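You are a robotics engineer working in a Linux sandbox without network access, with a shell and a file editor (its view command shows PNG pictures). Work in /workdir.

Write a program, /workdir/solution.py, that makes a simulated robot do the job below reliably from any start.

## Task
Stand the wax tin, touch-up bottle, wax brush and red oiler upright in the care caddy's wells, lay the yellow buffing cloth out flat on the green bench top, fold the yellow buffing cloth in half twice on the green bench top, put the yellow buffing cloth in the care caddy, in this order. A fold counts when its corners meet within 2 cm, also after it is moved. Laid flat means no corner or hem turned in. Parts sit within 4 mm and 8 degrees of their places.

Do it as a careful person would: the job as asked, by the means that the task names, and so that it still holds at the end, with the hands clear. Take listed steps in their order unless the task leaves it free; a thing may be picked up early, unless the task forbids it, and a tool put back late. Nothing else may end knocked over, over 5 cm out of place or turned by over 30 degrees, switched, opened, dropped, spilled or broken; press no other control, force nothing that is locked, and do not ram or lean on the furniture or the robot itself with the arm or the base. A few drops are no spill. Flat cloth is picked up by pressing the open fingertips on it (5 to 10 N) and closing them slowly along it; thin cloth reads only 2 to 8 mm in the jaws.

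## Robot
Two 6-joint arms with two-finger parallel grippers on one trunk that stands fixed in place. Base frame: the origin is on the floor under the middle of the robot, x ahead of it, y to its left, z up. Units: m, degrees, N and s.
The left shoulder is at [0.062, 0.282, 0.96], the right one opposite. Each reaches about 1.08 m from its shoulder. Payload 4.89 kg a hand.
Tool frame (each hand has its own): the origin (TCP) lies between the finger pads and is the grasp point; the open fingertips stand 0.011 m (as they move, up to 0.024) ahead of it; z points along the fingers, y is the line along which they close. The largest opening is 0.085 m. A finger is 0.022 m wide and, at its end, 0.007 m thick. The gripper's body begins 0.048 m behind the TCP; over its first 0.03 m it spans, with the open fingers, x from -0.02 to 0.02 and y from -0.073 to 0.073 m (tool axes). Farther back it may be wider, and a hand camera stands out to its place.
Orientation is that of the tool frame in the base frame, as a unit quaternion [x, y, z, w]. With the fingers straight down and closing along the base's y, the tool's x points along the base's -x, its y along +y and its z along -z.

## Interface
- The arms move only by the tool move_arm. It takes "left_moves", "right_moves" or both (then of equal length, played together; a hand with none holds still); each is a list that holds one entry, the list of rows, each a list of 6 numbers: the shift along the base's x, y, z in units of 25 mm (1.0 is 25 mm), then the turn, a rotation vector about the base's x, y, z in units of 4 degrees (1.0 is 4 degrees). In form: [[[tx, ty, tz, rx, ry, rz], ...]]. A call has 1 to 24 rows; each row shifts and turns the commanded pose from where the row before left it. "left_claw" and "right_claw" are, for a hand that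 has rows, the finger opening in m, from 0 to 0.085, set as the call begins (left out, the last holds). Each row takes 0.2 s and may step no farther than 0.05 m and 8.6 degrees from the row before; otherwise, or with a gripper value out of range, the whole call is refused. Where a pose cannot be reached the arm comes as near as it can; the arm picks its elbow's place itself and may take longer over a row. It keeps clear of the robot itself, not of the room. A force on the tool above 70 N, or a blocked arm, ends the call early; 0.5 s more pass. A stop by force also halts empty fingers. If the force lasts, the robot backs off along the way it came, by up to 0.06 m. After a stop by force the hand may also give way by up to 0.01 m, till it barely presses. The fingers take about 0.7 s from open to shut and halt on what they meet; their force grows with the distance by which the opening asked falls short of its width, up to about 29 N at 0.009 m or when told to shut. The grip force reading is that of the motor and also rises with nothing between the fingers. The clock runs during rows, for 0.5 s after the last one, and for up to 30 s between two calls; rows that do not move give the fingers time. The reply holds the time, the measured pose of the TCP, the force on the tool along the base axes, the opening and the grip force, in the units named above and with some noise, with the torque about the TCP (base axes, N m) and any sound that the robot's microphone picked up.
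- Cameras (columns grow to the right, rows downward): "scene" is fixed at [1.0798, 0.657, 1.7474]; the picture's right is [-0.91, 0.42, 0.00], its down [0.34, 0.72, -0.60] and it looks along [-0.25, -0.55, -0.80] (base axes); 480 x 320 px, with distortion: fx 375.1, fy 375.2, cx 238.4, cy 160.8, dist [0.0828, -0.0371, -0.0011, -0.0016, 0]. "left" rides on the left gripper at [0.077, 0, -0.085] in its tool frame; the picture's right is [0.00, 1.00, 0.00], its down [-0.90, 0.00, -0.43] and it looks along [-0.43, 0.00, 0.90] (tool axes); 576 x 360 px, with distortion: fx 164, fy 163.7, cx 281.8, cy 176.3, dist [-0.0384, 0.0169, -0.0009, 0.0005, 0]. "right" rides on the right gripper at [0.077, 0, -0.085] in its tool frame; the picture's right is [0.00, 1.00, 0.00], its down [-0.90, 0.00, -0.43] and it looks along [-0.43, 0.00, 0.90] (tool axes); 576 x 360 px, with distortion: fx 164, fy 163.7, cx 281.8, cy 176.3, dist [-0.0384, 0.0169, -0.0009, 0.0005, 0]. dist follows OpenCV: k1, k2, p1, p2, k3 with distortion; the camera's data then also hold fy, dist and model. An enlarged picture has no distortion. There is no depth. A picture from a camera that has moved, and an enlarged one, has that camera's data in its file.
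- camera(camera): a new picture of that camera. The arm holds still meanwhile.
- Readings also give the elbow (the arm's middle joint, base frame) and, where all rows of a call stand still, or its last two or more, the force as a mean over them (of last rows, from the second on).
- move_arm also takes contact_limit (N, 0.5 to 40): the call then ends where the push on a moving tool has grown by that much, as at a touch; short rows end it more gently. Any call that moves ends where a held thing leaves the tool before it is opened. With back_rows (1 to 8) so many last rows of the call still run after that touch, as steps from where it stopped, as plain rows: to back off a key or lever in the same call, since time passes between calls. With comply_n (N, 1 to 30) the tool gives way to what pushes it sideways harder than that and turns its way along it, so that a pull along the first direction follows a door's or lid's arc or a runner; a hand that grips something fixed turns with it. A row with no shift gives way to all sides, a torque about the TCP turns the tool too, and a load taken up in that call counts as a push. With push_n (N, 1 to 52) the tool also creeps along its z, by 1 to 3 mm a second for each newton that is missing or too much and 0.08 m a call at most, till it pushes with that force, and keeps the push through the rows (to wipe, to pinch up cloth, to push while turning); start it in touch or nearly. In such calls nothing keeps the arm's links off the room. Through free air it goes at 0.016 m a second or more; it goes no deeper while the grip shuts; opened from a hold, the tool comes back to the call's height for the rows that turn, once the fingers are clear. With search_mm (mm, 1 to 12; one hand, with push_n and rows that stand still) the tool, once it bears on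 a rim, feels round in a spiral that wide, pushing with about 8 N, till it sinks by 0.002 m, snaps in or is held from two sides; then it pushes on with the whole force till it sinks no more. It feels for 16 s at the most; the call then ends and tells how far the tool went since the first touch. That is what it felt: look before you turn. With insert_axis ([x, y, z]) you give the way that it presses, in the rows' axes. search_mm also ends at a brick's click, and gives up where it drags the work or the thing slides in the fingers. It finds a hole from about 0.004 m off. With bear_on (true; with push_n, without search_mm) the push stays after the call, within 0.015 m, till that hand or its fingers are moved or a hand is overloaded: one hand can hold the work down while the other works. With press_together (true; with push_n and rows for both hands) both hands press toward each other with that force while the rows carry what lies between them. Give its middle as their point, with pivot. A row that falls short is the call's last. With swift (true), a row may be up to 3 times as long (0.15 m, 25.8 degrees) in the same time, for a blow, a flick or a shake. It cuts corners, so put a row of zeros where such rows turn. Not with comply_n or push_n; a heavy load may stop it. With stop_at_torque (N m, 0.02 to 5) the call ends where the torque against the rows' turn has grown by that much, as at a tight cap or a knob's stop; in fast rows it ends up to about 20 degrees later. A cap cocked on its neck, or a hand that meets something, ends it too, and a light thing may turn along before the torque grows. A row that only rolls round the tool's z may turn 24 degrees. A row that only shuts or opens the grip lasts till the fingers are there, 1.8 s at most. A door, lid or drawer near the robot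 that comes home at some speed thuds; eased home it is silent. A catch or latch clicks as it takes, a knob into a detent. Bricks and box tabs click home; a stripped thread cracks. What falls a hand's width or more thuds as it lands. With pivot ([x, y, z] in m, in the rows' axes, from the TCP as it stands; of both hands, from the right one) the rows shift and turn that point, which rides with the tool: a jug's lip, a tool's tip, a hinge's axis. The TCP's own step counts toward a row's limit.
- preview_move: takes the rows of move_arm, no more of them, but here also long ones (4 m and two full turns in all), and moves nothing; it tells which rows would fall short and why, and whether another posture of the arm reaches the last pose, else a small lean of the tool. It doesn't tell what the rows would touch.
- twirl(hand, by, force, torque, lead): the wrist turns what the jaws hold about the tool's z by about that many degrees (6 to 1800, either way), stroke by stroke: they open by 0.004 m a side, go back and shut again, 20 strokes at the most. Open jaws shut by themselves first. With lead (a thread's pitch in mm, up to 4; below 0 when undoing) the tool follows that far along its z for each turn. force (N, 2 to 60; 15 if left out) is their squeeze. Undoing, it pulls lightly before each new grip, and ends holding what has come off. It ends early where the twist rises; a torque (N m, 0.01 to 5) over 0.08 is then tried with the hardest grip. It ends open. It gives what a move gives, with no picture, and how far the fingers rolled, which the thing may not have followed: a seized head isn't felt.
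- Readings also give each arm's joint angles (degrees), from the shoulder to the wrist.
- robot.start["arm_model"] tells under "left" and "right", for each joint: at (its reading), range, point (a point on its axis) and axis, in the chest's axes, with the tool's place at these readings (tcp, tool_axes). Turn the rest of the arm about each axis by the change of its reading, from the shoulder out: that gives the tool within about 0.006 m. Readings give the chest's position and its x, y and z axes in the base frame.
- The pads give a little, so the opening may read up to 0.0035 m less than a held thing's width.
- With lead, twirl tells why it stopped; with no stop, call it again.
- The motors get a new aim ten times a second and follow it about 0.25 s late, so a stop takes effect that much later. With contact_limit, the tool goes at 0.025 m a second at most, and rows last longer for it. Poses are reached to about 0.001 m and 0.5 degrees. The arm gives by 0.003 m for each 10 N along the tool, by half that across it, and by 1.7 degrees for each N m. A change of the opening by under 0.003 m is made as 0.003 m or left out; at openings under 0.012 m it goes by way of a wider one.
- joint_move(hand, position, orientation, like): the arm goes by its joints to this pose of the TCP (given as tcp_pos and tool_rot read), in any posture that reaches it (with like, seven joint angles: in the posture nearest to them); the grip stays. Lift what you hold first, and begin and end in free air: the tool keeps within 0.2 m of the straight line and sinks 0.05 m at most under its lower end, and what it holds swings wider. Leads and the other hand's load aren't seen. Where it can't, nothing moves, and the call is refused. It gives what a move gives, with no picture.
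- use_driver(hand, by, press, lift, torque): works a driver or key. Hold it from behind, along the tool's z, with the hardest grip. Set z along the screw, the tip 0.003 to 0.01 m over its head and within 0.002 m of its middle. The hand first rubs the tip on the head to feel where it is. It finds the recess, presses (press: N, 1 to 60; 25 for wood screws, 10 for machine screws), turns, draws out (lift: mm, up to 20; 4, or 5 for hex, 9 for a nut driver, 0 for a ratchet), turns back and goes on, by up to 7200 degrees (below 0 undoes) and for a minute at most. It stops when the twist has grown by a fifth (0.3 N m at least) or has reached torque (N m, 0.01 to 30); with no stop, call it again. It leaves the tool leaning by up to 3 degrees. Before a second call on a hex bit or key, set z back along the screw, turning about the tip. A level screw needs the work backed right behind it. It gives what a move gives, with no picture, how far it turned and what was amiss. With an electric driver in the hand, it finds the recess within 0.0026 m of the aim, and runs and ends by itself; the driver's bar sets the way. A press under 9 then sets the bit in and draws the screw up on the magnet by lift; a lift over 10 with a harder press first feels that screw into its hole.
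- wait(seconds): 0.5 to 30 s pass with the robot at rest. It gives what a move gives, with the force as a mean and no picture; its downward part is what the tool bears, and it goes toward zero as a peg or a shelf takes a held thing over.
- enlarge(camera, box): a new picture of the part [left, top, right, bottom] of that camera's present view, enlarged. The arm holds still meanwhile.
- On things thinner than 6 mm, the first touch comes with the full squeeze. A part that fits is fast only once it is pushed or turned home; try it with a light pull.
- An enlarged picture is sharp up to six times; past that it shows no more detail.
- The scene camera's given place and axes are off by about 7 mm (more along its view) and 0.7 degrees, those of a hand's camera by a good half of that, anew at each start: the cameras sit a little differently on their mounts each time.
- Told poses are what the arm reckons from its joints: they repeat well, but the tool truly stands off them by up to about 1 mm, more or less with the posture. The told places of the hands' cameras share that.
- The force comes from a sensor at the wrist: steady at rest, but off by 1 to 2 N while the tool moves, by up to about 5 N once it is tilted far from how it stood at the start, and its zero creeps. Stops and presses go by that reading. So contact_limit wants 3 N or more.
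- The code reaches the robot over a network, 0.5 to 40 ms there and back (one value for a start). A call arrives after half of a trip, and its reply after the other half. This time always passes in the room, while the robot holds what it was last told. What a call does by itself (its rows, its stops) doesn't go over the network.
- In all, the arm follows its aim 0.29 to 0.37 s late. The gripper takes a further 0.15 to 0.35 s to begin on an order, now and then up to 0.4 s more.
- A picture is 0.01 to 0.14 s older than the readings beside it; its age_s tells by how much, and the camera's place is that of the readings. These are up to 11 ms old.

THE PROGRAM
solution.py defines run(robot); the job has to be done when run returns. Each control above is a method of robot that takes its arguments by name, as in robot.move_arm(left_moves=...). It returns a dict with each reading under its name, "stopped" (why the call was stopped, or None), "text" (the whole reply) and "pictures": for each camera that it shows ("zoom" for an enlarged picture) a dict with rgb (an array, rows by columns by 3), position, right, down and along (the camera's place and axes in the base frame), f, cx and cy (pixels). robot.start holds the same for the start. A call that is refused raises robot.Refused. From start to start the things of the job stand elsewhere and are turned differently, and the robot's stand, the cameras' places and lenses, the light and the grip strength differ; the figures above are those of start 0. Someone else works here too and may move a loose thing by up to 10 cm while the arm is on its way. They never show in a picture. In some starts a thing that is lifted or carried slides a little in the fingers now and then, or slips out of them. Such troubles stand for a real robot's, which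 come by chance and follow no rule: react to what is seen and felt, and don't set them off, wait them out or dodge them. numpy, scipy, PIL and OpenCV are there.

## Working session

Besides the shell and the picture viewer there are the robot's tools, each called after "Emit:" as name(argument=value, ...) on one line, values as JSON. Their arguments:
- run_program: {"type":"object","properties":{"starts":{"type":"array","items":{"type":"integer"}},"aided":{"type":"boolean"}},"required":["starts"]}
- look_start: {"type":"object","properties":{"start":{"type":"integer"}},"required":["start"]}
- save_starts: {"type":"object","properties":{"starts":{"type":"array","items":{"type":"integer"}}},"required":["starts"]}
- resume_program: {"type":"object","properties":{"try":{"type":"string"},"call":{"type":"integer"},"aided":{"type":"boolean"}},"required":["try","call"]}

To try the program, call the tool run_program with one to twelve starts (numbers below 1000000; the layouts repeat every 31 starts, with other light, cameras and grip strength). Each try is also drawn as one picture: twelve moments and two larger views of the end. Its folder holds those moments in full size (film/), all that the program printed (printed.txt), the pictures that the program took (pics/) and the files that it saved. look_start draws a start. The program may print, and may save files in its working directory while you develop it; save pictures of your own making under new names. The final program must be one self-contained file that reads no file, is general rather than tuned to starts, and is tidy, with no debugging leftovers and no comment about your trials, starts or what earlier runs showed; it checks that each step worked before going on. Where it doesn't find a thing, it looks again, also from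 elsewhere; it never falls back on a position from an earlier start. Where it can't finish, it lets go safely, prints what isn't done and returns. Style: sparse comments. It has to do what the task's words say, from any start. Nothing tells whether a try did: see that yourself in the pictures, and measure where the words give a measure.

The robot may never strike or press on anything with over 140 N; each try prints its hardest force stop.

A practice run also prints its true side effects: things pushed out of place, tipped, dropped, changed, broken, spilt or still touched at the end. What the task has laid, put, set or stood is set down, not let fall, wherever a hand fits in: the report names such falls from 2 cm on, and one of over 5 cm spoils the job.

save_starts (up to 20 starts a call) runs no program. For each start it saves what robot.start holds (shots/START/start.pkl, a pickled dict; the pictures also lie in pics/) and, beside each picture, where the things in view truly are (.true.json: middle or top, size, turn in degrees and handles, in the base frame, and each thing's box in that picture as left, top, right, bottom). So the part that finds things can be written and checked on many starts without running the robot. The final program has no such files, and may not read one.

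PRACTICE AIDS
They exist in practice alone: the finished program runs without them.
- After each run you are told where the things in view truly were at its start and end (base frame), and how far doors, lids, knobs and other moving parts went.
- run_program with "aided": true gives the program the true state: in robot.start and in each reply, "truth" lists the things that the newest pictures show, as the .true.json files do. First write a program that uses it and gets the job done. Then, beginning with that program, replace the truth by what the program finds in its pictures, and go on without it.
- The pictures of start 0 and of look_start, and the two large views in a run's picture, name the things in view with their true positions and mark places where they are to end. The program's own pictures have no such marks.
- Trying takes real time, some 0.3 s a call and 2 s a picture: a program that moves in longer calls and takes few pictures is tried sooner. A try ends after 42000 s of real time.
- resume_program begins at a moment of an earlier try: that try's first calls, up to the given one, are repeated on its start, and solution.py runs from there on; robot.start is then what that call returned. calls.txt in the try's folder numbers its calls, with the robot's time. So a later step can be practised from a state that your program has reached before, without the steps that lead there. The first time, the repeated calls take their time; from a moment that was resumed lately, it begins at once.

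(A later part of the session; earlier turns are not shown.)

Emit:
run_program(starts=[0], aided=true)

```text
start 0: the program ran to its end; ended at 8 s after 12 calls; force stops 0; side effects: none; picture: runs/003_start0/film.png
truly, at the start (base frame, m): care caddy middle [0.886, -0.219, 0.753], turned 78.0 degrees; small wax tin middle [0.764, -0.012, 0.76], turned 125.0 degrees; touch-up bottle middle [0.763, 0.406, 0.783], turned -152.0 degrees; wax brush middle [0.685, 0.385, 0.782], turned -161.0 degrees; red oiler middle [0.689, 0.136, 0.782], turned -166.0 degrees; yellow buffing cloth middle [0.849, 0.241, 0.761], its own corners [[0.796, 0.24, 0.741], [0.845, 0.138, 0.742], [0.79, 0.226, 0.768], [0.847, 0.356, 0.741]], 17% lying open; green bench top top [0.92, -0.025, 0.74], turned -90.0 degrees; care caddy top [0.923, -0.227, 0.746], turned 78.0 degrees; model drawer middle [0.704, 0.645, 0.765], turned -93.0 degrees
truly, at the end (base frame, m): care caddy middle [0.886, -0.219, 0.753], turned 78.0 degrees; small wax tin middle [0.764, -0.012, 0.76], turned 125.0 degrees; touch-up bottle middle [0.763, 0.406, 0.783], turned -152.0 degrees; wax brush middle [0.685, 0.385, 0.782], turned -161.0 degrees; red oiler middle [0.689, 0.136, 0.782], turned -166.0 degrees; yellow buffing cloth middle [0.849, 0.241, 0.761], its own corners [[0.796, 0.24, 0.741], [0.845, 0.138, 0.742], [0.79, 0.226, 0.768], [0.847, 0.356, 0.741]], 17% lying open; green bench top top [0.92, -0.025, 0.74], turned -90.0 degrees; care caddy top [0.923, -0.227, 0.746], turned 78.0 degrees; bed slat middle [0.89, 0.588, 0.753], turned -90.0 degrees; bed slat middle [0.89, 0.629, 0.753], turned -90.0 degrees
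rom here)', 'left hand would fall short': 'row 2, 3, 4 (row 2: joint 3 at its end (1 is at the shoulder); short by 0.07 m and 0.0 degrees; no clear posture reaches the last pose from here)', 'truth': [{'name': 'care caddy', 'centre': [0.886, -0.219, 0.753], 'size': [0.224, 0.3, 0.026], 'yaw': 78.0, 'tilt': 0, 'foot_top_z': [0.74, 0.766]}, {'name': 'small wax tin', 'centre': [0.764, -0.012, 0.76], 'size': [0.056, 0.056, 0.041], 'yaw': 125.0, 'tilt': 0, 'foot_top_z': [0.74, 0.781]}, {'name': 'touch-up bottle', 'centre': [0.763, 0.406, 0.783], 'size': [0.036, 0.036, 0.086], 'yaw': -152.0, 'tilt': 0, 'foot_top_z': [0.74, 0.826]}, {'name': 'wax brush', 'centre': [0.685, 0.385, 0.782], 'size': [0.027, 0.027, 0.083], 'yaw': -161.0, 'tilt': 0, 'foot_top_z': [0.74, 0.823]}, {'name': 'red oiler', 'centre': [0.689, 0.136, 0.782], 'size': [0.022, 0.022, 0.084], 'yaw': -166.0, 'tilt': 0, 'foot_top_z': [0.74, 0.824]}, {'name': 'yellow buffing cloth', 'centre': [0.849, 0.241, 0.761], 'corners': [[0.802, 0.156, 0.754], [0.845, 0.138, 0.742], [0.892, 0.35, 0.755], [0.841, 0.358, 0.751]], 'top_z': 0.802, 'own_corners': [[0.796, 0.24, 0.741], [0.845, 0.138, 0.742], [0.79, 0.226, 0.768], [0.847, 0.356, 0.741]], 'lies_open': 0.17}, {'name': 'green bench top', 'top': [0.92, -0.025, 0.74], 'size': [1.02, 0.63], 'yaw': -90.0}, {'name': 'care caddy', 'top': [0.923, -0.227, 0.746], 'size': [0.212, 0.212], 'yaw': 78.0}, {'name': 'bed slat', 'centre': [0.89, 0.588, 0.753], 'size': [0.016, 0.165, 0.007], 'yaw': -90.0, 'tilt': 0, 'foot_top_z': [0.75, 0.757]}, {'name': 'bed slat', 'centre': [0.89, 0.629, 0.753], 'size': [0.016, 0.165, 0.007], 'yaw': -90.0, 'tilt': 0, 'foot_top_z': [0.75, 0.757]}], 'pictures': {}}
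3.194446563720703 time_s: 7.5
left_tcp_pos: [0.7865, 0.2946, 1.0296]
left_tool_rot: [0.0, 1.0, 0.0, 0.0]
left_wrist_force: [-0.3, 1.1, 0.7]
left_mean force: [0.0, 0.79, 0.71]
left_torque: [-0.15, -0.03, 0.0]
left_grip_width: 0.0852
left_finger_force: 0.2
left_joint angles: [-0.7, 33.6, 0.0, 62.6, 96.2, 90.0, -0.7]
left_elbow: [0.295, 0.4159, 1.3139]
right_tcp_pos: [0.7044, -0.2173, 1.0262]
right_tool_rot: [0.0, 1.0, 0.0, 0.0]
right_wrist_force: [0.0, 0.3, 0.1]
right_mean force: [-0.23, 0.18, 0.08]
right_torque: [-0.05, 0.0, 0.01]
right_grip_width: 0.0852
right_finger_force: 0.0
right_joint angles: [6.0, 24.8, 0.0, 76.7, 101.4, 90.0, 6.0]
right_elbow: [0.236, -0.3937, 1.3461]
chest position: [-0.0001, 0.0001, 0.96]
chest axes: [[1.0, 0.0, 0.0], [0.0, 1.0, 0.0], [0.0, 0.0, 1.0]]
```

```bash
cd /workdir && ls -R runs/003_start0 && cut -c1-900 runs/003_start0/printed.txt | grep -v "^right_\|^left_\|^chest" ; cat runs/003_start0/calls.txt
```

```text
runs/003_start0:
calls.txt
film
film.png
pics
printed.txt
solution.py

runs/003_start0/film:
00_0s.png
01_0s.png
02_0s.png
03_8s.png
04_8s.png
05_8s.png
06_8s.png
07_8s.png
08_8s.png
09_8s.png
10_8s.png
11_8s.png

runs/003_start0/pics:
000_left.json
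000_left.png
000_right.json
000_right.png
000_scene.json
000_scene.png
002_zoom.json
002_zoom.png
003_zoom.json
003_zoom.png
004_zoom.json
004_zoom.png
005_zoom.json
005_zoom.png
006_left.json
006_left.png
007_right.json
007_right.png
008_zoom.json
008_zoom.png
009_zoom.json
009_zoom.png
010_zoom.json
010_zoom.png
['Refused', 'start']
[{'name': 'care caddy', 'centre': [0.886, -0.219, 0.753], 'size': [0.224, 0.3, 0.026], 'yaw': 78.0, 'tilt': 0, 'foot_top_z': [0.74, 0.766]}, {'name': 'small wax tin', 'centre': [0.764, -0.012, 0.76], 'size': [0.056, 0.056, 0.041], 'yaw': 125.0, 'tilt': 0, 'foot_top_z': [0.74, 0.781]}, {'name': 'touch-up bottle', 'centre': [0.763, 0.406, 0.783], 'size': [0.036, 0.036, 0.086], 'yaw': -152.0, 'tilt': 0, 'foot_top_z': [0.74, 0.826]}, {'name': 'wax brush', 'centre': [0.685, 0.385, 0.782], 'size': [0.027, 0.027, 0.083], 'yaw': -161.0, 'tilt': 0, 'foot_top_z': [0.74, 0.823]}, {'name': 'red oiler', 'centre': [0.689, 0.136, 0.782], 'size': [0.022, 0.022, 0.084], 'yaw': -166.0, 'tilt': 0, 'foot_top_z': [0.74, 0.824]}, {'name': 'yellow buffing cloth', 'centre': [0.849, 0.241, 0.761], 'corners': [[0.802, 0.156, 0.754], [0.845, 0.138, 0.742], [0.892, 0.35, 0.755], [0.841, 0.358, 0.751]], 'top_z': 0.8
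1.25728440284729 dict_keys(['stopped', 'text', 'time_s', 'left_tcp_pos', 'left_tool_rot', 'left_wrist_force', 'left_torque', 'left_grip_width', 'left_finger_force', 'left_joint angles', 'left_elbow', 'right_tcp_pos', 'right_tool_rot', 'right_wrist_force', 'right_torque', 'right_grip_width', 'right_finger_force', 'right_joint angles', 'right_elbow', "left joints allow a turn about the tool's z of", "right joints allow a turn about the tool's z of", 'chest position', 'chest axes', 'truth', 'pictures']) []
time_s: 1.9
left joints allow a turn about the tool's z of: [170.0, -170.0]
right joints allow a turn about the tool's z of: [170.0, -180.0]
0.3259594440460205 3.23 times; it has an f, cx and cy of its own {'zoom': {'position': array([1.0798, 0.657 , 1.7474]), 'right': array([-0.9072,  0.4207,  0.    ]), 'down': array([ 0.3355,  0.7233, -0.6035]), 'along': array([-0.2539, -0.5475, -0.7973]), 'f': 1213.2, 'cx': 170.2, 'cy': -110.4, 'age_s': 0.113, 'rgb': (320, 480, 3)}}
0.26043057441711426 4.01 times; it has an f, cx and cy of its own {'zoom': {'position': array([1.0798, 0.657 , 1.7474]), 'right': array([-0.9072,  0.4207,  0.    ]), 'down': array([ 0.3355,  0.7233, -0.6035]), 'along': array([-0.2539, -0.5475, -0.7973]), 'f': 1503.8, 'cx': 432.4, 'cy': 262.9, 'age_s': 0.09, 'rgb': (320, 480, 3)}}
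0.25901317596435547 5.40 times; it has an f, cx and cy of its own {'zoom': {'position': array([1.0798, 0.657 , 1.7474]), 'right': array([-0.9072,  0.4207,  0.    ]), 'down': array([ 0.3355,  0.7233, -0.6035]), 'along': array([-0.2539, -0.5475, -0.7973]), 'f': 2025.3, 'cx': -197.3, 'cy': -397.6, 'age_s': 0.1, 'rgb': (320, 480, 3)}}
0.33817172050476074 5.34 times; it has an f, cx and cy of its own {'zoom': {'position': array([1.0798, 0.657 , 1.7474]), 'right': array([-0.9072,  0.4207,  0.    ]), 'down': array([ 0.3355,  0.7233, -0.6035]), 'along': array([-0.2539, -0.5475, -0.7973]), 'f': 2001.2, 'cx': 124.9, 'cy': 110.8, 'age_s': 0.1, 'rgb': (320, 480, 3)}}
0.37549686431884766 taken dict_keys(['stopped', 'text', 'taken', 'truth', 'pictures'])
{'zoom': {'position': array([ 0.6281, -0.2178,  1.1096]), 'right': array([-2.e-04,  1.e+00,  5.e-04]), 'down': array([ 0.9037, -0.    ,  0.4282]), 'along': array([ 4.282e-01,  5.000e-04, -9.037e-01]), 'f': 385.1, 'cx': 268.3, 'cy': 206.0, 'age_s': 0.123, 'rgb': (358, 576, 3)}}
{'zoom': {'position': array([0.7088, 0.2946, 1.1142]), 'right': array([-0.e+00,  1.e+00,  2.e-04]), 'down': array([0.9038, 0.    , 0.4278]), 'along': array([ 4.278e-01,  2.000e-04, -9.038e-01]), 'f': 159.5, 'cx': 284.1, 'cy': 174.9, 'age_s': 0.107, 'rgb': (358, 576, 3)}}
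{'stopped': None, 'text': 'left hand would fall short: row 2, 3, 4 (row 2: joint 3 at its end (1 is at the shoulder); short by 0.07 m and 0.0 degrees; no clear posture reaches the last pose from here)', 'left hand would fall short': 'row 2, 3, 4 (row 2: joint 3 at its end (1 is at the shoulder); short by 0.07 m and 0.0 degrees; no clear posture reaches the last pose from here)', 'truth': [{'name': 'care caddy', 'centre': [0.886, -0.219, 0.753], 'size': [0.224, 0.3, 0.026], 'yaw': 78.0, 'tilt': 0, 'foot_top_z': [0.74, 0.766]}, {'name': 'small wax tin', 'centre': [0.764, -0.012, 0.76], 'size': [0.056, 0.056, 0.041], 'yaw': 125.0, 'tilt': 0, 'foot_top_z': [0.74, 0.781]}, {'name': 'touch-up bottle', 'centre': [0.763, 0.406, 0.783], 'size': [0.036, 0.036, 0.086], 'yaw': -152.0, 'tilt': 0, 'foot_top_z': [0.74, 0.826]}, {'name': 'wax brush', 'centre': [0.685, 0.385, 0.782], 'size': [0.027, 0.02
3.194446563720703 time_s: 7.5
1 1.9 s move_arm
2 1.9 s enlarge
3 1.9 s enlarge
4 1.9 s enlarge
5 1.9 s enlarge
6 1.9 s camera
7 2.0 s camera
8 2.0 s enlarge
9 2.0 s enlarge
10 2.0 s enlarge
11 2.0 s preview_move
12 7.5 s wait
```

View /workdir/runs/003_start0/film.png

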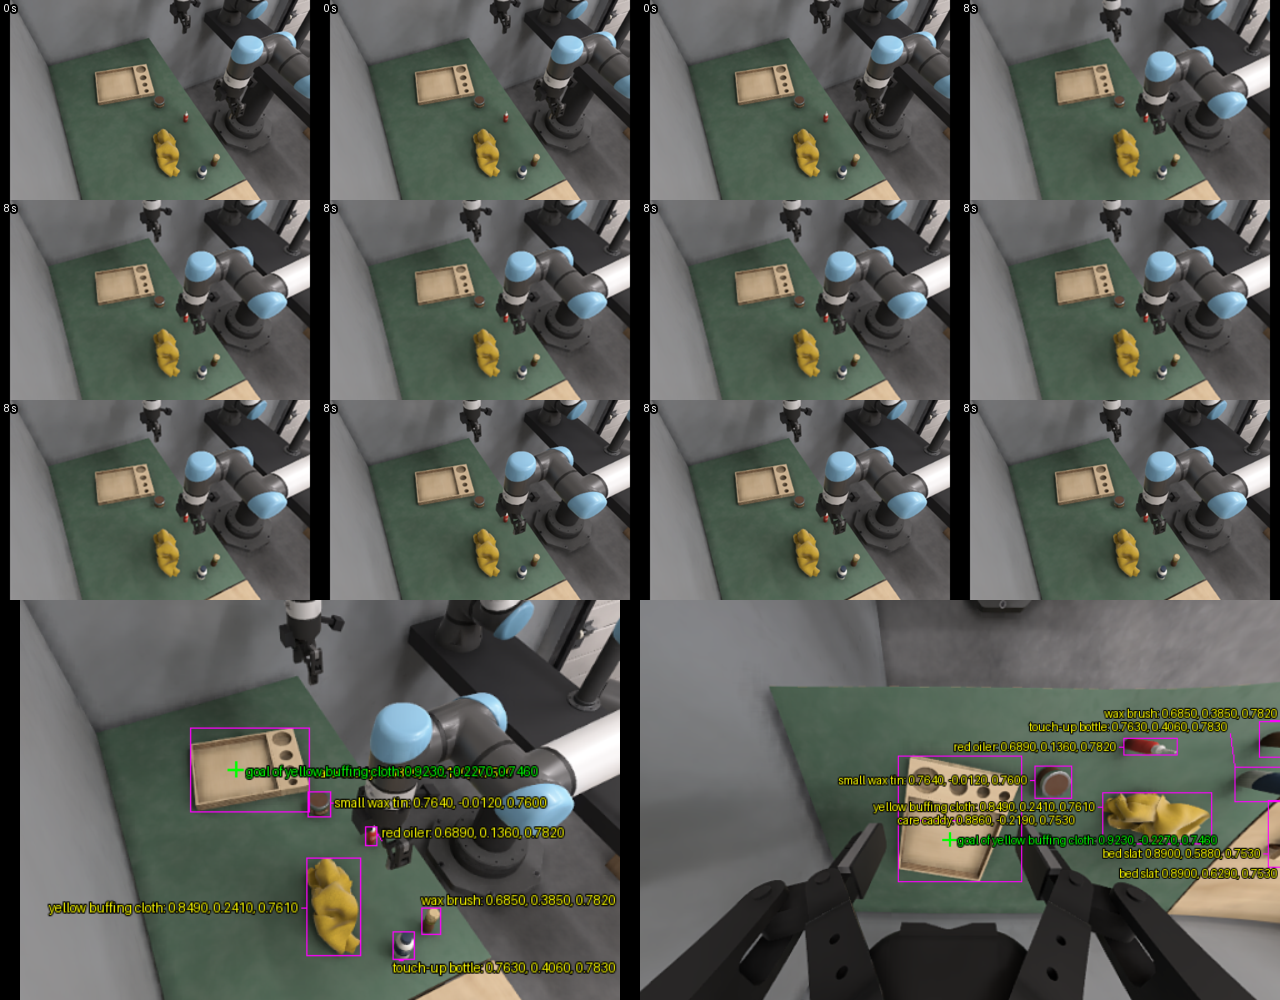

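```bash
cd /workdir && cat > dev/mont.py <<'E'
import sys,cv2,numpy as np,os
def mont(files,cols=3,out='/workdir/dev/m.png',W=576,H=360):
    ims=[]
    for f in files:
        im=cv2.imread(f) if isinstance(f,str) else f
        s=min(W/im.shape[1],H/im.shape[0])
        im=cv2.resize(im,None,fx=s,fy=s,interpolation=cv2.INTER_AREA if s<1 else cv2.INTER_CUBIC)
        c=np.zeros((H,W,3),np.uint8); c[:min(H,im.shape[0]),:min(W,im.shape[1])]=im[:H,:W]
        if isinstance(f,str): cv2.putText(c,os.path.basename(f)[:-4],(4,16),0,0.5,(255,255,0),1,cv2.LINE_AA)
        ims.append(c)
    while len(ims)%cols: ims.append(np.zeros((H,W,3),np.uint8))
    cv2.imwrite(out,np.vstack([np.hstack(ims[i:i+cols]) for i in range(0,len(ims),cols)]))
if __name__=='__main__':
    a=sys.argv[1:]
    cols=int(a[0]); W=int(a[1]); mont(a[2:],cols,W=W,H=int(W*0.65))
E
python3 dev/mont.py 3 640 runs/003_start0/pics/00[2-9]*.png runs/003_start0/pics/010*.png
```

```text
(no output)
```

View /workdir/dev/m.png

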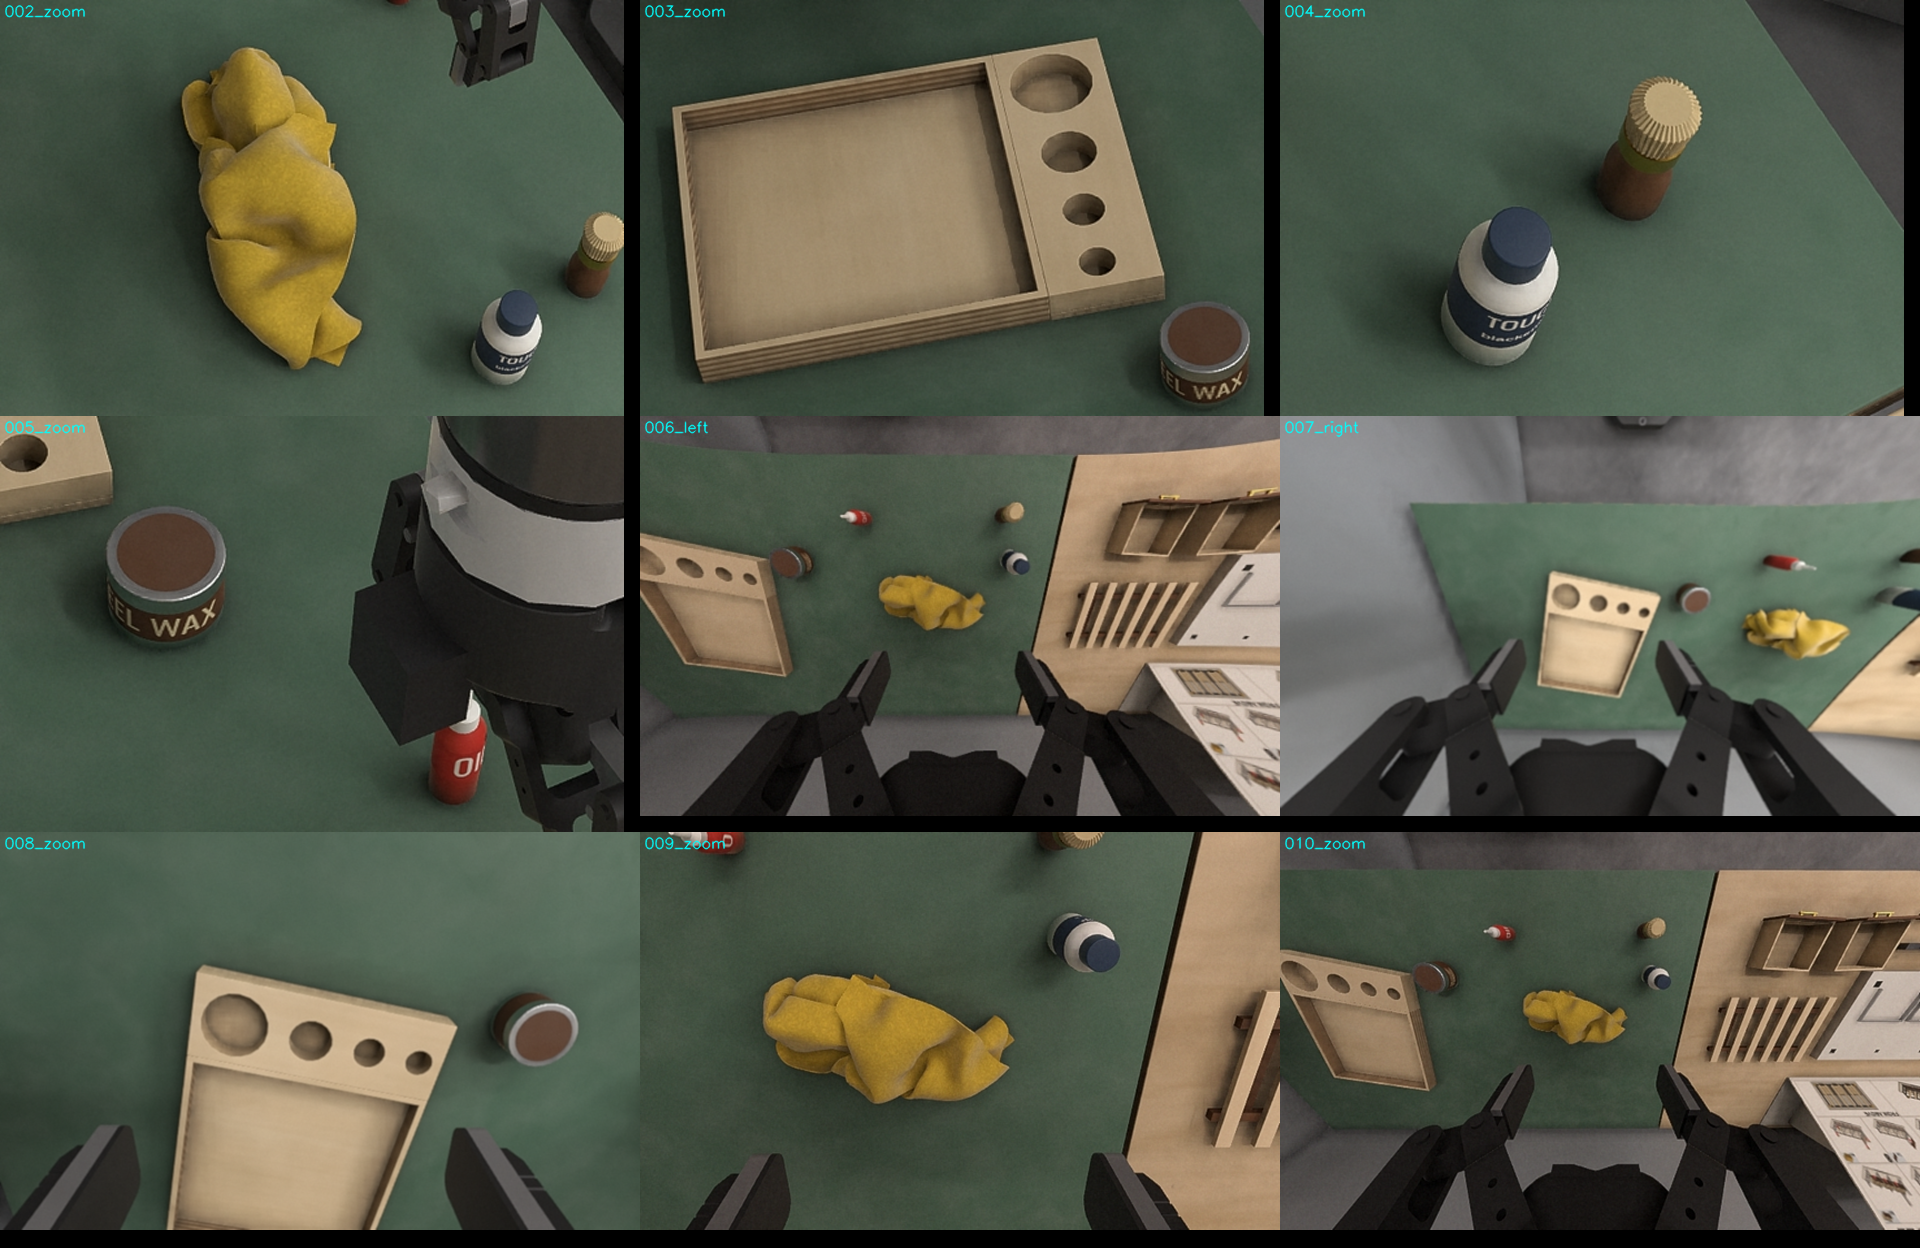

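```bash
cd /workdir && cat > dev/lib0.py <<'E'
import numpy as np, time, pickle, cv2
from scipy.spatial.transform import Rotation as Rot

BENCH_Z = 0.74
UP = np.array([0., 0., 1.])
DOWN_R = np.diag([-1., 1., -1.])
SIDE = {'left': 1, 'right': -1}
OTHER = {'left': 'right', 'right': 'left'}
def vec(*a): return np.array(a, float)
def unit(v):
    v = np.asarray(v, float); return v / (np.linalg.norm(v) + 1e-12)
def heading(deg): return vec(np.cos(np.radians(deg)), np.sin(np.radians(deg)), 0)
def azimuth(v): return float(np.degrees(np.arctan2(v[1], v[0])))
def wrap(a, period=360.): return (a + period / 2) % period - period / 2
def turn(axis, deg): return Rot.from_rotvec(unit(axis) * np.radians(deg)).as_matrix()
def tool(yaw=0., lean=0., toward=None):
    toward = yaw if toward is None else toward
    return turn(heading(toward - 90), lean) @ turn(UP, yaw) @ DOWN_R

def joints(hand, p, R):
    m = vec(1, -SIDE[hand], 1)
    z, x = R[:, 2] * m, R[:, 0] * m
    w = np.asarray(p) * m - 0.2421 * z - vec(0.06, -0.42, 0.96)
    r = np.hypot(w[0], w[1])
    if r < 0.15: return None
    q1 = azimuth(w) - np.degrees(np.arcsin(0.134 / r))
    out, n = heading(q1), heading(q1 + 90)
    a = unit(np.cross(z, n))
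    w = w - 0.1 * a
    u, h = w @ out, w[2]
    c = (u * u + h * h - 0.425 ** 2 - 0.392 ** 2) / (2 * 0.425 * 0.392)
    if abs(c) > 1: return None
    q3 = np.arccos(c)
    q2 = np.arctan2(u, h) - np.arctan2(0.392 * np.sin(q3), 0.425 + 0.392 * c)
    q4 = np.degrees(q2 + q3 + np.arctan2(a[2], a @ out))
    q5 = np.degrees(np.arccos(np.clip(z @ n, -1, 1)))
    q6 = np.degrees(np.arctan2(np.cross(-a, x) @ z, -a @ x))
    return vec(q1, np.degrees(q2), np.degrees(q3), q4, q5, q6)

class View:
    def __init__(s, d):
        s.rgb = d['rgb']; s.pos = np.array(d['position'], float)
        s.R = np.array([d['right'], d['down'], d['along']], float)
        s.K = np.array([[d['f'], 0, d['cx']], [0, d.get('fy', d['f']), d['cy']], [0, 0, 1.]])
        s.dist = np.array(d.get('dist', np.zeros(5)), float)
    def px(s, P):
        P = np.asarray(P, float); c = (P.reshape(-1, 3) - s.pos) @ s.R.T
        uv = cv2.projectPoints(c, np.zeros(3), np.zeros(3), s.K, s.dist)[0]
        return uv.reshape(P.shape[:-1] + (2,))
    def ray(s, uv):
        uv = np.asarray(uv, float)
        n = cv2.undistortPoints(uv.reshape(-1, 1, 2), s.K, s.dist).reshape(-1, 2)
        return (np.c_[n, np.ones(len(n))] @ s.R).reshape(uv.shape[:-1] + (3,))
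    def on(s, uv, z):
        d = s.ray(uv); return s.pos + d * ((z - s.pos[2]) / d[..., 2:3])

class Rig:
    def __init__(s, robot):
        s.robot = robot; s.now = robot.start; s.truth = robot.start.get('truth'); s.n = 0
        s.lens = {k: dict(v) for k, v in robot.start.get('pictures', {}).items()}
    def pose(s, h): return np.array(s.now[h + '_tcp_pos']), Rot.from_quat(s.now[h + '_tool_rot']).as_matrix()
    def call(s, name, **k):
        r = getattr(s.robot, name)(**k); s.n += 1
        if 'time_s' in r and 'left_tcp_pos' in r: s.now = r
        if r.get('truth'): s.truth = r['truth']
        return r
    def go(s, goals, speed=0.2, spin=40., claw=None, rest=0, **opt):
        paths = {h: [s.pose(h)] + (list(g) if isinstance(g, list) else [g]) for h, g in goals.items()}
        rows = {h: [] for h in paths}
        for i in range(max(map(len, paths.values())) - 1):
            legs = {}
            for h, path in paths.items():
                (p0, R0), (p1, R1) = path[min(i, len(path) - 1)], path[min(i + 1, len(path) - 1)]
                legs[h] = np.asarray(p1) - p0, np.degrees(Rot.from_matrix(R1 @ R0.T).as_rotvec())
            n = max(1, *(int(np.ceil(max(np.linalg.norm(d) / speed, np.linalg.norm(w) / spin) / 0.2 - 1e-6)) for d, w in legs.values()))
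            for h, (d, w) in legs.items():
                rows[h] += [np.r_[d / 0.025 / n, w / 4 / n].tolist()] * n
        for h in rows: rows[h] += [[0.] * 6] * rest
        total = len(next(iter(rows.values())))
        for i in range(0, total, 24):
            k = {h + '_moves': [r[i:i + 24]] for h, r in rows.items()}
            for h, c in (claw or {}).items(): k[h + '_claw'] = float(c)
            r = s.call('move_arm', **k, **opt)
            if r['stopped']: print('   stopped:', r['stopped']); break
        return r
    def hold(s, h, claw, rows=5, **opt):
        return s.call('move_arm', **{h + '_moves': [[[0.] * 6] * rows], h + '_claw': float(claw)}, **opt)
    def cam(s, c): return View(s.call('camera', camera=c)['pictures'][c])
    def zoom(s, c, pts, view=None):
        v = view or s.cam(c); uv = v.px(np.asarray(pts, float)); H, W = v.rgb.shape[:2]
        lo, hi = np.maximum(uv.min(0), 0), np.minimum(uv.max(0), [W, H])
        return View(s.call('enlarge', camera=c, box=[int(lo[0]), int(lo[1]), int(np.ceil(hi[0])), int(np.ceil(hi[1]))])['pictures']['zoom'])
    def true(s, name): return next(t for t in s.truth if name in t['name'] and 'centre' in t)
    def show(s, tag=''):
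        r = s.now
        print(f"[{s.n}] t={r['time_s']} {tag}", *[f"{h[0]}:{r[h+'_tcp_pos']} F={r[h+'_wrist_force']} w={r[h+'_grip_width']} g={r[h+'_finger_force']}" for h in SIDE])
    def cloth(s):
        t = s.true('cloth'); print('   cloth', t['own_corners'], t['lies_open'], 'top', t['top_z'], {k: v for k, v in t.items() if k not in ('name', 'own_corners', 'lies_open', 'top_z', 'box', 'corners')}); return np.array(t['own_corners'])
def cube(c, r):
    r = np.broadcast_to(r, 3)
    return np.array(c) + np.array([[i, j, k] for i in (-1, 1) for j in (-1, 1) for k in (-1, 1)]) * r
E
cat > dev/t1.py <<'E'
exec(open('dev/lib0.py').read())
for s in (0,1,2):
    st=pickle.load(open(f'shots/{s}/start.pkl','rb'))
    for h in SIDE:
        print(np.round(joints(h,st[h+'_tcp_pos'],Rot.from_quat(st[h+'_tool_rot']).as_matrix()),1),st[h+'_joint angles'])
def fk(m,q):
    q=np.insert(q,2,0); p=np.array(m['tcp']); A=np.array(m['tool_axes']).T
    for i in reversed(range(7)):
        if i==2: continue
        T=turn(m['axis'][i],q[i]-m['at'][i]); o=np.array(m['point'][i]); p=o+T@(p-o); A=T@A
    return p+vec(0,0,.96),A
for h in SIDE:
    R=tool(40,30,-20);p=vec(.8,.1,.8); q=joints(h,p,R); P,A=fk(st['arm_model'][h],q); print(q.round(1),(P-p).round(4),np.abs(A-R).max())
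# walls
for s in (0,3,16,2):
    st=pickle.load(open(f'shots/{s}/start.pkl','rb'))
    im=st['pictures']['right']['rgb']; cv2.imwrite(f'dev/r{s}.png',cv2.resize(cv2.convertScaleAbs(im[...,::-1],alpha=1.6),None,fx=1,fy=1))
E
python3 dev/t1.py; python3 dev/mont.py 2 864 dev/r0.png dev/r3.png dev/r16.png dev/r2.png
```

```text
[ -0.8  13.1  92.  105.1  90.   -0.8] [-0.8, 13.1, 0.0, 92.0, 105.1, 90.0, -0.8]
[  7.8   5.7 101.1 106.9  90.    7.8] [7.8, 5.8, 0.0, 101.2, 106.9, 90.0, 7.8]
[-13.5  11.8  94.1 105.8  90.  -13.4] [-13.5, 11.8, 0.0, 94.2, 105.9, 90.0, -13.4]
[ 13.1   7.6 105.3 112.9  90.   13.1] [13.1, 7.6, 0.0, 105.3, 112.9, 90.0, 13.1]
[  4.4   4.5 104.8 109.3  90.    4.3] [4.4, 4.5, 0.0, 104.8, 109.3, 90.0, 4.3]
[ 13.4   6.8 102.8 109.6  90.   13.4] [13.4, 6.9, 0.0, 102.8, 109.7, 90.0, 13.4]
[ 12.7  48.   88.6 166.3  86.4  53.7] [-0. -0.  0.] 0.00010229247610449299
[ 32.7  64.1  51.5 134.8 113.4 -11.3] [ 0.0001 -0.     -0.    ] 7.153229850026532e-05
```

View /workdir/dev/m.png

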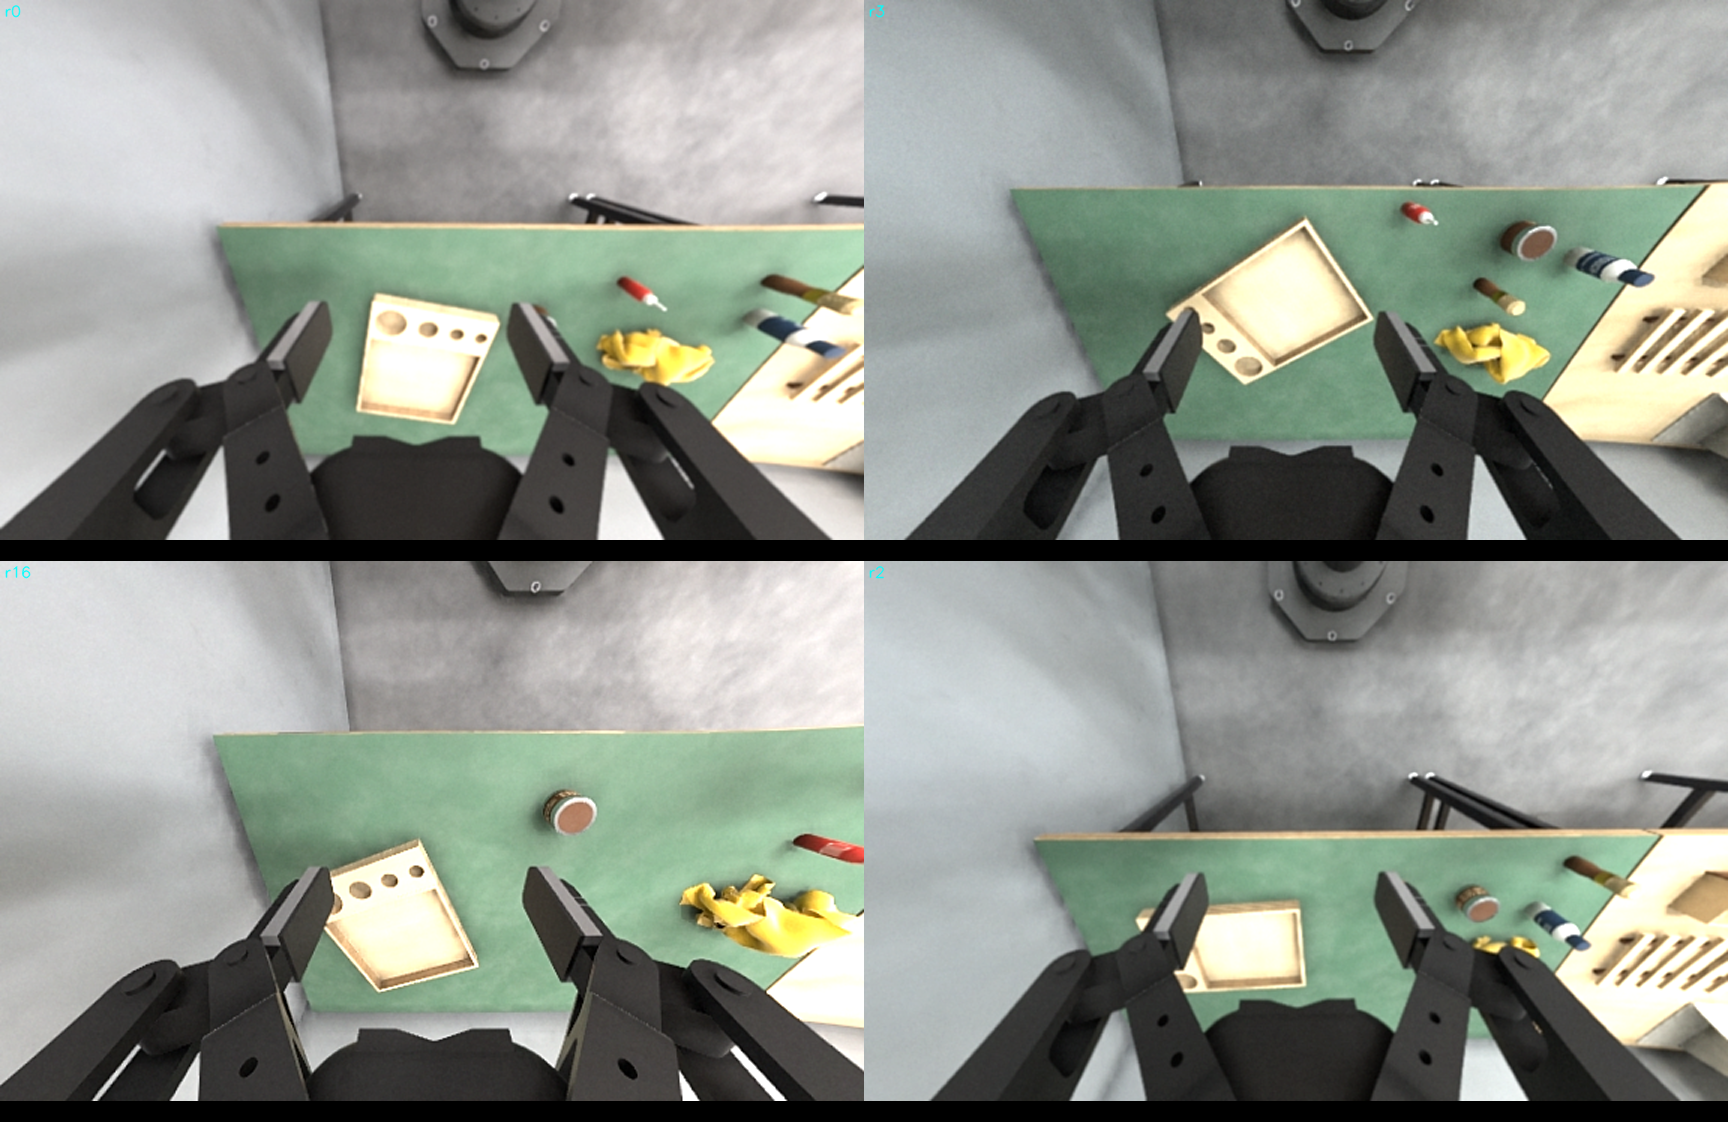

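```bash
cd /workdir && cat > dev/t2.py <<'E'
exec(open('dev/lib0.py').read())
for s,uv in ((0,[(330,100),(338,190)]),(3,[(1165-864,90),(1182-864,180)]),(16,[(338,640-561),(349,725-561)]),(2,[(1162-864,650-561),(1185-864,770-561)])):
    st=pickle.load(open(f'shots/{s}/start.pkl','rb'))
    print(s,View(st['pictures']['right']).on(np.array(uv)/1.5,0).round(3))
E
python3 dev/t2.py
cat > dev/e1.py <<'E'
def run(robot):
    g=Rig(robot); sv=View(robot.start['pictures']['scene'])
    t=g.true('cloth'); c=np.array(t['centre']); g.cloth()
    T0=time.time()
    g.go({'left':[(vec(c[0],c[1],0.95),tool(0)),(vec(c[0],c[1],0.83),tool(0))]},claw={'left':0.06}); g.show()
    g.cam('left')
    g.go({'left':(vec(c[0],c[1],0.75),tool(0))},contact_limit=5); g.show()
    g.cam('left')
    g.hold('left',0.0,6); g.show()
    g.cam('left')
    g.go({'left':(vec(c[0],c[1],0.9),tool(0))}); g.show()
    g.zoom('scene',cube(vec(c[0],c[1],0.85),.13),sv); g.cloth()
    g.go({'left':[(vec(c[0],c[1],1.15),tool(0)),(vec(.75,.2,1.2),tool(0))]},rest=5); g.show()
    g.zoom('scene',cube(vec(.75,.2,1.0),[.1,.1,.22]),sv); g.cloth()
    g.cam('right'); g.cam('left')
    g.hold('left',0,10)
    g.zoom('scene',cube(vec(.75,.2,1.0),[.1,.1,.22]),sv); g.cloth()
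    print('real',time.time()-T0)
    g.go({'left':(vec(.75,.2,1.2),tool(90))},rest=5); g.show()
    g.zoom('scene',cube(vec(.75,.2,1.0),[.1,.1,.22]),sv); g.cloth()
    g.go({'left':(vec(.85,.3,1.1),tool(0))},rest=5); g.show()
    g.zoom('scene',cube(vec(.85,.2,.9),[.1,.2,.22]),sv); g.cloth()
    g.go({'left':(vec(.85,.2,.93),tool(0))},speed=.12); g.show()
    g.zoom('scene',cube(vec(.85,.2,.9),[.1,.2,.22]),sv); g.cloth()
    g.go({'left':[(vec(.85,.05,.80),tool(0)),(vec(.83,.0,.78),tool(0))]},speed=.12); g.show()
    g.zoom('scene',cube(vec(.85,.15,.8),[.1,.2,.05]),sv); g.cloth()
    g.hold('left',0.05,5)
    g.go({'left':[(vec(.83,.0,.95),tool(0)),(vec(.7,.1,1.0),tool(0))]}); g.show()
    g.zoom('scene',cube(vec(.85,.15,.8),[.1,.2,.05]),sv); g.cloth()
    g.zoom('left',cube(vec(.85,.15,.75),[.15,.2,.0]))
    print('real',time.time()-T0)
E
cat dev/lib0.py dev/e1.py > solution.py
```

```text
0 [[ 0.306 -0.574  0.   ]
 [ 0.643 -0.59   0.   ]]
3 [[ 0.337 -0.688  0.   ]
 [ 0.668 -0.681  0.   ]]
16 [[ 0.325 -0.676  0.   ]
 [ 0.615 -0.671  0.   ]]
2 [[ 0.253 -0.637  0.   ]
 [ 0.703 -0.628  0.   ]]
```

Emit:
run_program(starts=[21], aided=true)

```text
start 21: the program ran to its end; ended at 37 s after 27 calls; force stops 0; side effects: none; picture: runs/004_start21/film.png
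truly, at the start (base frame, m): care caddy middle [0.866, -0.306, 0.753], turned 89.0 degrees; small wax tin middle [0.613, 0.134, 0.76], turned 114.0 degrees; touch-up bottle middle [0.707, -0.128, 0.783], turned 67.0 degrees; wax brush middle [0.638, 0.309, 0.782], turned -77.0 degrees; red oiler middle [0.738, 0.296, 0.782], turned -101.0 degrees; yellow buffing cloth middle [0.89, 0.15, 0.763], its own corners [[0.846, 0.152, 0.741], [0.903, 0.053, 0.743], [0.853, 0.161, 0.768], [0.926, 0.287, 0.741]], 18% lying open; green bench top top [0.92, -0.125, 0.74], turned -90.0 degrees; care caddy top [0.904, -0.306, 0.746], turned 89.0 degrees; model drawer middle [0.704, 0.546, 0.765], turned -93.0 degrees; bed slat middle [0.89, 0.488, 0.753], turned -90.0 degrees
truly, at the end (base frame, m): care caddy middle [0.866, -0.306, 0.753], turned 89.0 degrees; small wax tin middle [0.613, 0.134, 0.76], turned 114.0 degrees; touch-up bottle middle [0.707, -0.128, 0.783], turned 67.0 degrees; wax brush middle [0.638, 0.309, 0.782], turned -77.0 degrees; red oiler middle [0.738, 0.296, 0.782], turned -101.0 degrees; yellow buffing cloth middle [0.828, 0.079, 0.757], its own corners [[0.826, 0.211, 0.741], [0.829, 0.08, 0.741], [0.796, 0.033, 0.758], [0.828, 0.174, 0.746]], 22% lying open; green bench top top [0.92, -0.125, 0.74], turned -90.0 degrees; care caddy top [0.904, -0.306, 0.746], turned 89.0 degrees
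 now lies on the row's line, as far along as the tool got
[3] t=6.0  l:[0.8902, 0.15, 0.7739] F=[-0.1, 0.0, 0.4] w=0.0604 g=0.1 r:[0.6756, -0.349, 0.998] F=[-0.6, 0.6, -0.1] w=0.0852 g=0.0
[5] t=12.6  l:[0.8897, 0.1498, 0.775] F=[-0.3, 0.0, 2.5] w=0.0072 g=11.9 r:[0.6754, -0.349, 0.9981] F=[-0.8, 0.7, 0.3] w=0.0852 g=0.1
[7] t=14.1  l:[0.8898, 0.1499, 0.8986] F=[0.4, -0.1, -0.3] w=0.006 g=9.7 r:[0.6756, -0.349, 0.998] F=[-0.3, -0.1, -0.2] w=0.0852 g=0.0
   cloth [[0.864, 0.18, 0.741], [0.87, 0.08, 0.747], [0.848, 0.174, 0.876], [0.871, 0.253, 0.741]] 0.14 top 0.915 {'centre': [0.886, 0.152, 0.812]}
[9] t=15.6  l:[0.8889, 0.1507, 1.0179] F=[0.1, 0.4, -0.7] w=0.006 g=8.8 r:[0.6755, -0.3488, 0.9981] F=[-0.2, 0.2, 0.0] w=0.0852 g=0.0
   cloth [[0.869, 0.166, 0.741], [0.877, 0.1, 0.855], [0.848, 0.175, 0.995], [0.871, 0.181, 0.823]] 0.1 top 1.034 {'centre': [0.886, 0.152, 0.914]}
   cloth [[0.872, 0.169, 0.741], [0.876, 0.103, 0.854], [0.847, 0.175, 0.995], [0.865, 0.187, 0.823]] 0.1 top 1.034 {'centre': [0.886, 0.153, 0.913]}
real 77.82271909713745
[15] t=22.4  l:[0.7494, 0.1998, 1.2006] F=[0.5, 0.0, -0.1] w=0.0048 g=21.7 r:[0.6755, -0.349, 0.9981] F=[0.0, 0.5, 1.1] w=0.0852 g=0.1
   cloth [[0.742, 0.174, 0.909], [0.794, 0.182, 1.038], [0.727, 0.156, 1.181], [0.708, 0.181, 1.007]] 0.11 top 1.216 {'centre': [0.744, 0.197, 1.097]}
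[17] t=26.4  l:[0.8501, 0.2991, 1.0994] F=[-0.3, -0.2, 0.0] w=0.0048 g=22.4 r:[0.6755, -0.349, 0.9981] F=[0.2, 0.4, 1.1] w=0.0852 g=0.1
   cloth [[0.821, 0.301, 0.806], [0.844, 0.256, 0.933], [0.807, 0.319, 1.078], [0.83, 0.337, 0.907]] 0.1 top 1.115 {'centre': [0.848, 0.304, 0.995]}
[19] t=28.9  l:[0.8502, 0.2, 0.9304] F=[-0.2, 0.1, 0.1] w=0.0048 g=22.0 r:[0.6755, -0.3491, 0.998] F=[0.2, -0.1, 0.6] w=0.0852 g=0.1
   cloth [[0.809, 0.259, 0.741], [0.841, 0.167, 0.762], [0.807, 0.22, 0.908], [0.822, 0.253, 0.76]] 0.11 top 0.946 {'centre': [0.842, 0.21, 0.832]}
[21] t=32.0  l:[0.8302, -0.0, 0.7807] F=[0.4, 1.4, 2.9] w=0.0048 g=21.7 r:[0.6755, -0.3491, 0.998] F=[0.2, 0.1, 0.8] w=0.0852 g=0.0
   cloth [[0.828, 0.21, 0.741], [0.831, 0.069, 0.741], [0.787, 0.02, 0.759], [0.823, 0.166, 0.746]] 0.21 top 0.796 {'centre': [0.829, 0.07, 0.756]}
[24] t=37.3  l:[0.6999, 0.1003, 1.0004] F=[-0.3, 0.0, 0.3] w=0.05 g=0.1 r:[0.6755, -0.3488, 0.9982] F=[-0.5, 0.2, 0.8] w=0.0852 g=0.1
   cloth [[0.826, 0.211, 0.741], [0.829, 0.08, 0.741], [0.796, 0.033, 0.758], [0.828, 0.174, 0.746]] 0.22 top 0.796 {'centre': [0.828, 0.079, 0.757]}
real 174.7135157585144
```

```bash
cd /workdir && cat runs/004_start21/printed.txt | cut -c1-700; ls runs/004_start21/pics/*.png; python3 dev/mont.py 4 480 $(ls runs/004_start21/pics/*.png | tail -n +4)
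```

```text
   cloth [[0.846, 0.152, 0.741], [0.903, 0.053, 0.743], [0.853, 0.161, 0.768], [0.926, 0.287, 0.741]] 0.18 top 0.823 {'centre': [0.89, 0.15, 0.763]}
[1] t=2.7  l:[0.891, 0.1501, 0.8304] F=[-0.3, 0.0, 0.1] w=0.0604 g=0.1 r:[0.6754, -0.3489, 0.9981] F=[-0.4, 0.5, 0.3] w=0.0852 g=0.1
   stopped: stopped in row 3 (left hand): the force on the tool changed by as much as was asked; the commanded pose now lies on the row's line, as far along as the tool got
[3] t=6.0  l:[0.8902, 0.15, 0.7739] F=[-0.1, 0.0, 0.4] w=0.0604 g=0.1 r:[0.6756, -0.349, 0.998] F=[-0.6, 0.6, -0.1] w=0.0852 g=0.0
[5] t=12.6  l:[0.8897, 0.1498, 0.775] F=[-0.3, 0.0, 2.5] w=0.0072 g=11.9 r:[0.6754, -0.349, 0.9981] F=[-0.8, 0.7, 0.3] w=0.0852 g=0.1
[7] t=14.1  l:[0.8898, 0.1499, 0.8986] F=[0.4, -0.1, -0.3] w=0.006 g=9.7 r:[0.6756, -0.349, 0.998] F=[-0.3, -0.1, -0.2] w=0.0852 g=0.0
   cloth [[0.864, 0.18, 0.741], [0.87, 0.08, 0.747], [0.848, 0.174, 0.876], [0.871, 0.253, 0.741]] 0.14 top 0.915 {'centre': [0.886, 0.152, 0.812]}
[9] t=15.6  l:[0.8889, 0.1507, 1.0179] F=[0.1, 0.4, -0.7] w=0.006 g=8.8 r:[0.6755, -0.3488, 0.9981] F=[-0.2, 0.2, 0.0] w=0.0852 g=0.0
   cloth [[0.869, 0.166, 0.741], [0.877, 0.1, 0.855], [0.848, 0.175, 0.995], [0.871, 0.181, 0.823]] 0.1 top 1.034 {'centre': [0.886, 0.152, 0.914]}
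   cloth [[0.872, 0.169, 0.741], [0.876, 0.103, 0.854], [0.847, 0.175, 0.995], [0.865, 0.187, 0.823]] 0.1 top 1.034 {'centre': [0.886, 0.153, 0.913]}
real 77.82271909713745
[15] t=22.4  l:[0.7494, 0.1998, 1.2006] F=[0.5, 0.0, -0.1] w=0.0048 g=21.7 r:[0.6755, -0.349, 0.9981] F=[0.0, 0.5, 1.1] w=0.0852 g=0.1
   cloth [[0.742, 0.174, 0.909], [0.794, 0.182, 1.038], [0.727, 0.156, 1.181], [0.708, 0.181, 1.007]] 0.11 top 1.216 {'centre': [0.744, 0.197, 1.097]}
[17] t=26.4  l:[0.8501, 0.2991, 1.0994] F=[-0.3, -0.2, 0.0] w=0.0048 g=22.4 r:[0.6755, -0.349, 0.9981] F=[0.2, 0.4, 1.1] w=0.0852 g=0.1
   cloth [[0.821, 0.301, 0.806], [0.844, 0.256, 0.933], [0.807, 0.319, 1.078], [0.83, 0.337, 0.907]] 0.1 top 1.115 {'centre': [0.848, 0.304, 0.995]}
[19] t=28.9  l:[0.8502, 0.2, 0.9304] F=[-0.2, 0.1, 0.1] w=0.0048 g=22.0 r:[0.6755, -0.3491, 0.998] F=[0.2, -0.1, 0.6] w=0.0852 g=0.1
   cloth [[0.809, 0.259, 0.741], [0.841, 0.167, 0.762], [0.807, 0.22, 0.908], [0.822, 0.253, 0.76]] 0.11 top 0.946 {'centre': [0.842, 0.21, 0.832]}
[21] t=32.0  l:[0.8302, -0.0, 0.7807] F=[0.4, 1.4, 2.9] w=0.0048 g=21.7 r:[0.6755, -0.3491, 0.998] F=[0.2, 0.1, 0.8] w=0.0852 g=0.0
   cloth [[0.828, 0.21, 0.741], [0.831, 0.069, 0.741], [0.787, 0.02, 0.759], [0.823, 0.166, 0.746]] 0.21 top 0.796 {'centre': [0.829, 0.07, 0.756]}
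[24] t=37.3  l:[0.6999, 0.1003, 1.0004] F=[-0.3, 0.0, 0.3] w=0.05 g=0.1 r:[0.6755, -0.3488, 0.9982] F=[-0.5, 0.2, 0.8] w=0.0852 g=0.1
   cloth [[0.826, 0.211, 0.741], [0.829, 0.08, 0.741], [0.796, 0.033, 0.758], [0.828, 0.174, 0.746]] 0.22 top 0.796 {'centre': [0.828, 0.079, 0.757]}
real 174.7135157585144
runs/004_start21/pics/000_left.png
runs/004_start21/pics/000_right.png
runs/004_start21/pics/000_scene.png
runs/004_start21/pics/002_left.png
runs/004_start21/pics/005_left.png
runs/004_start21/pics/008_left.png
runs/004_start21/pics/010_zoom.png
runs/004_start21/pics/012_zoom.png
runs/004_start21/pics/013_right.png
runs/004_start21/pics/014_left.png
runs/004_start21/pics/017_zoom.png
runs/004_start21/pics/019_zoom.png
runs/004_start21/pics/022_zoom.png
runs/004_start21/pics/024_zoom.png
runs/004_start21/pics/027_zoom.png
runs/004_start21/pics/031_zoom.png
runs/004_start21/pics/032_left.png
runs/004_start21/pics/033_zoom.png
```

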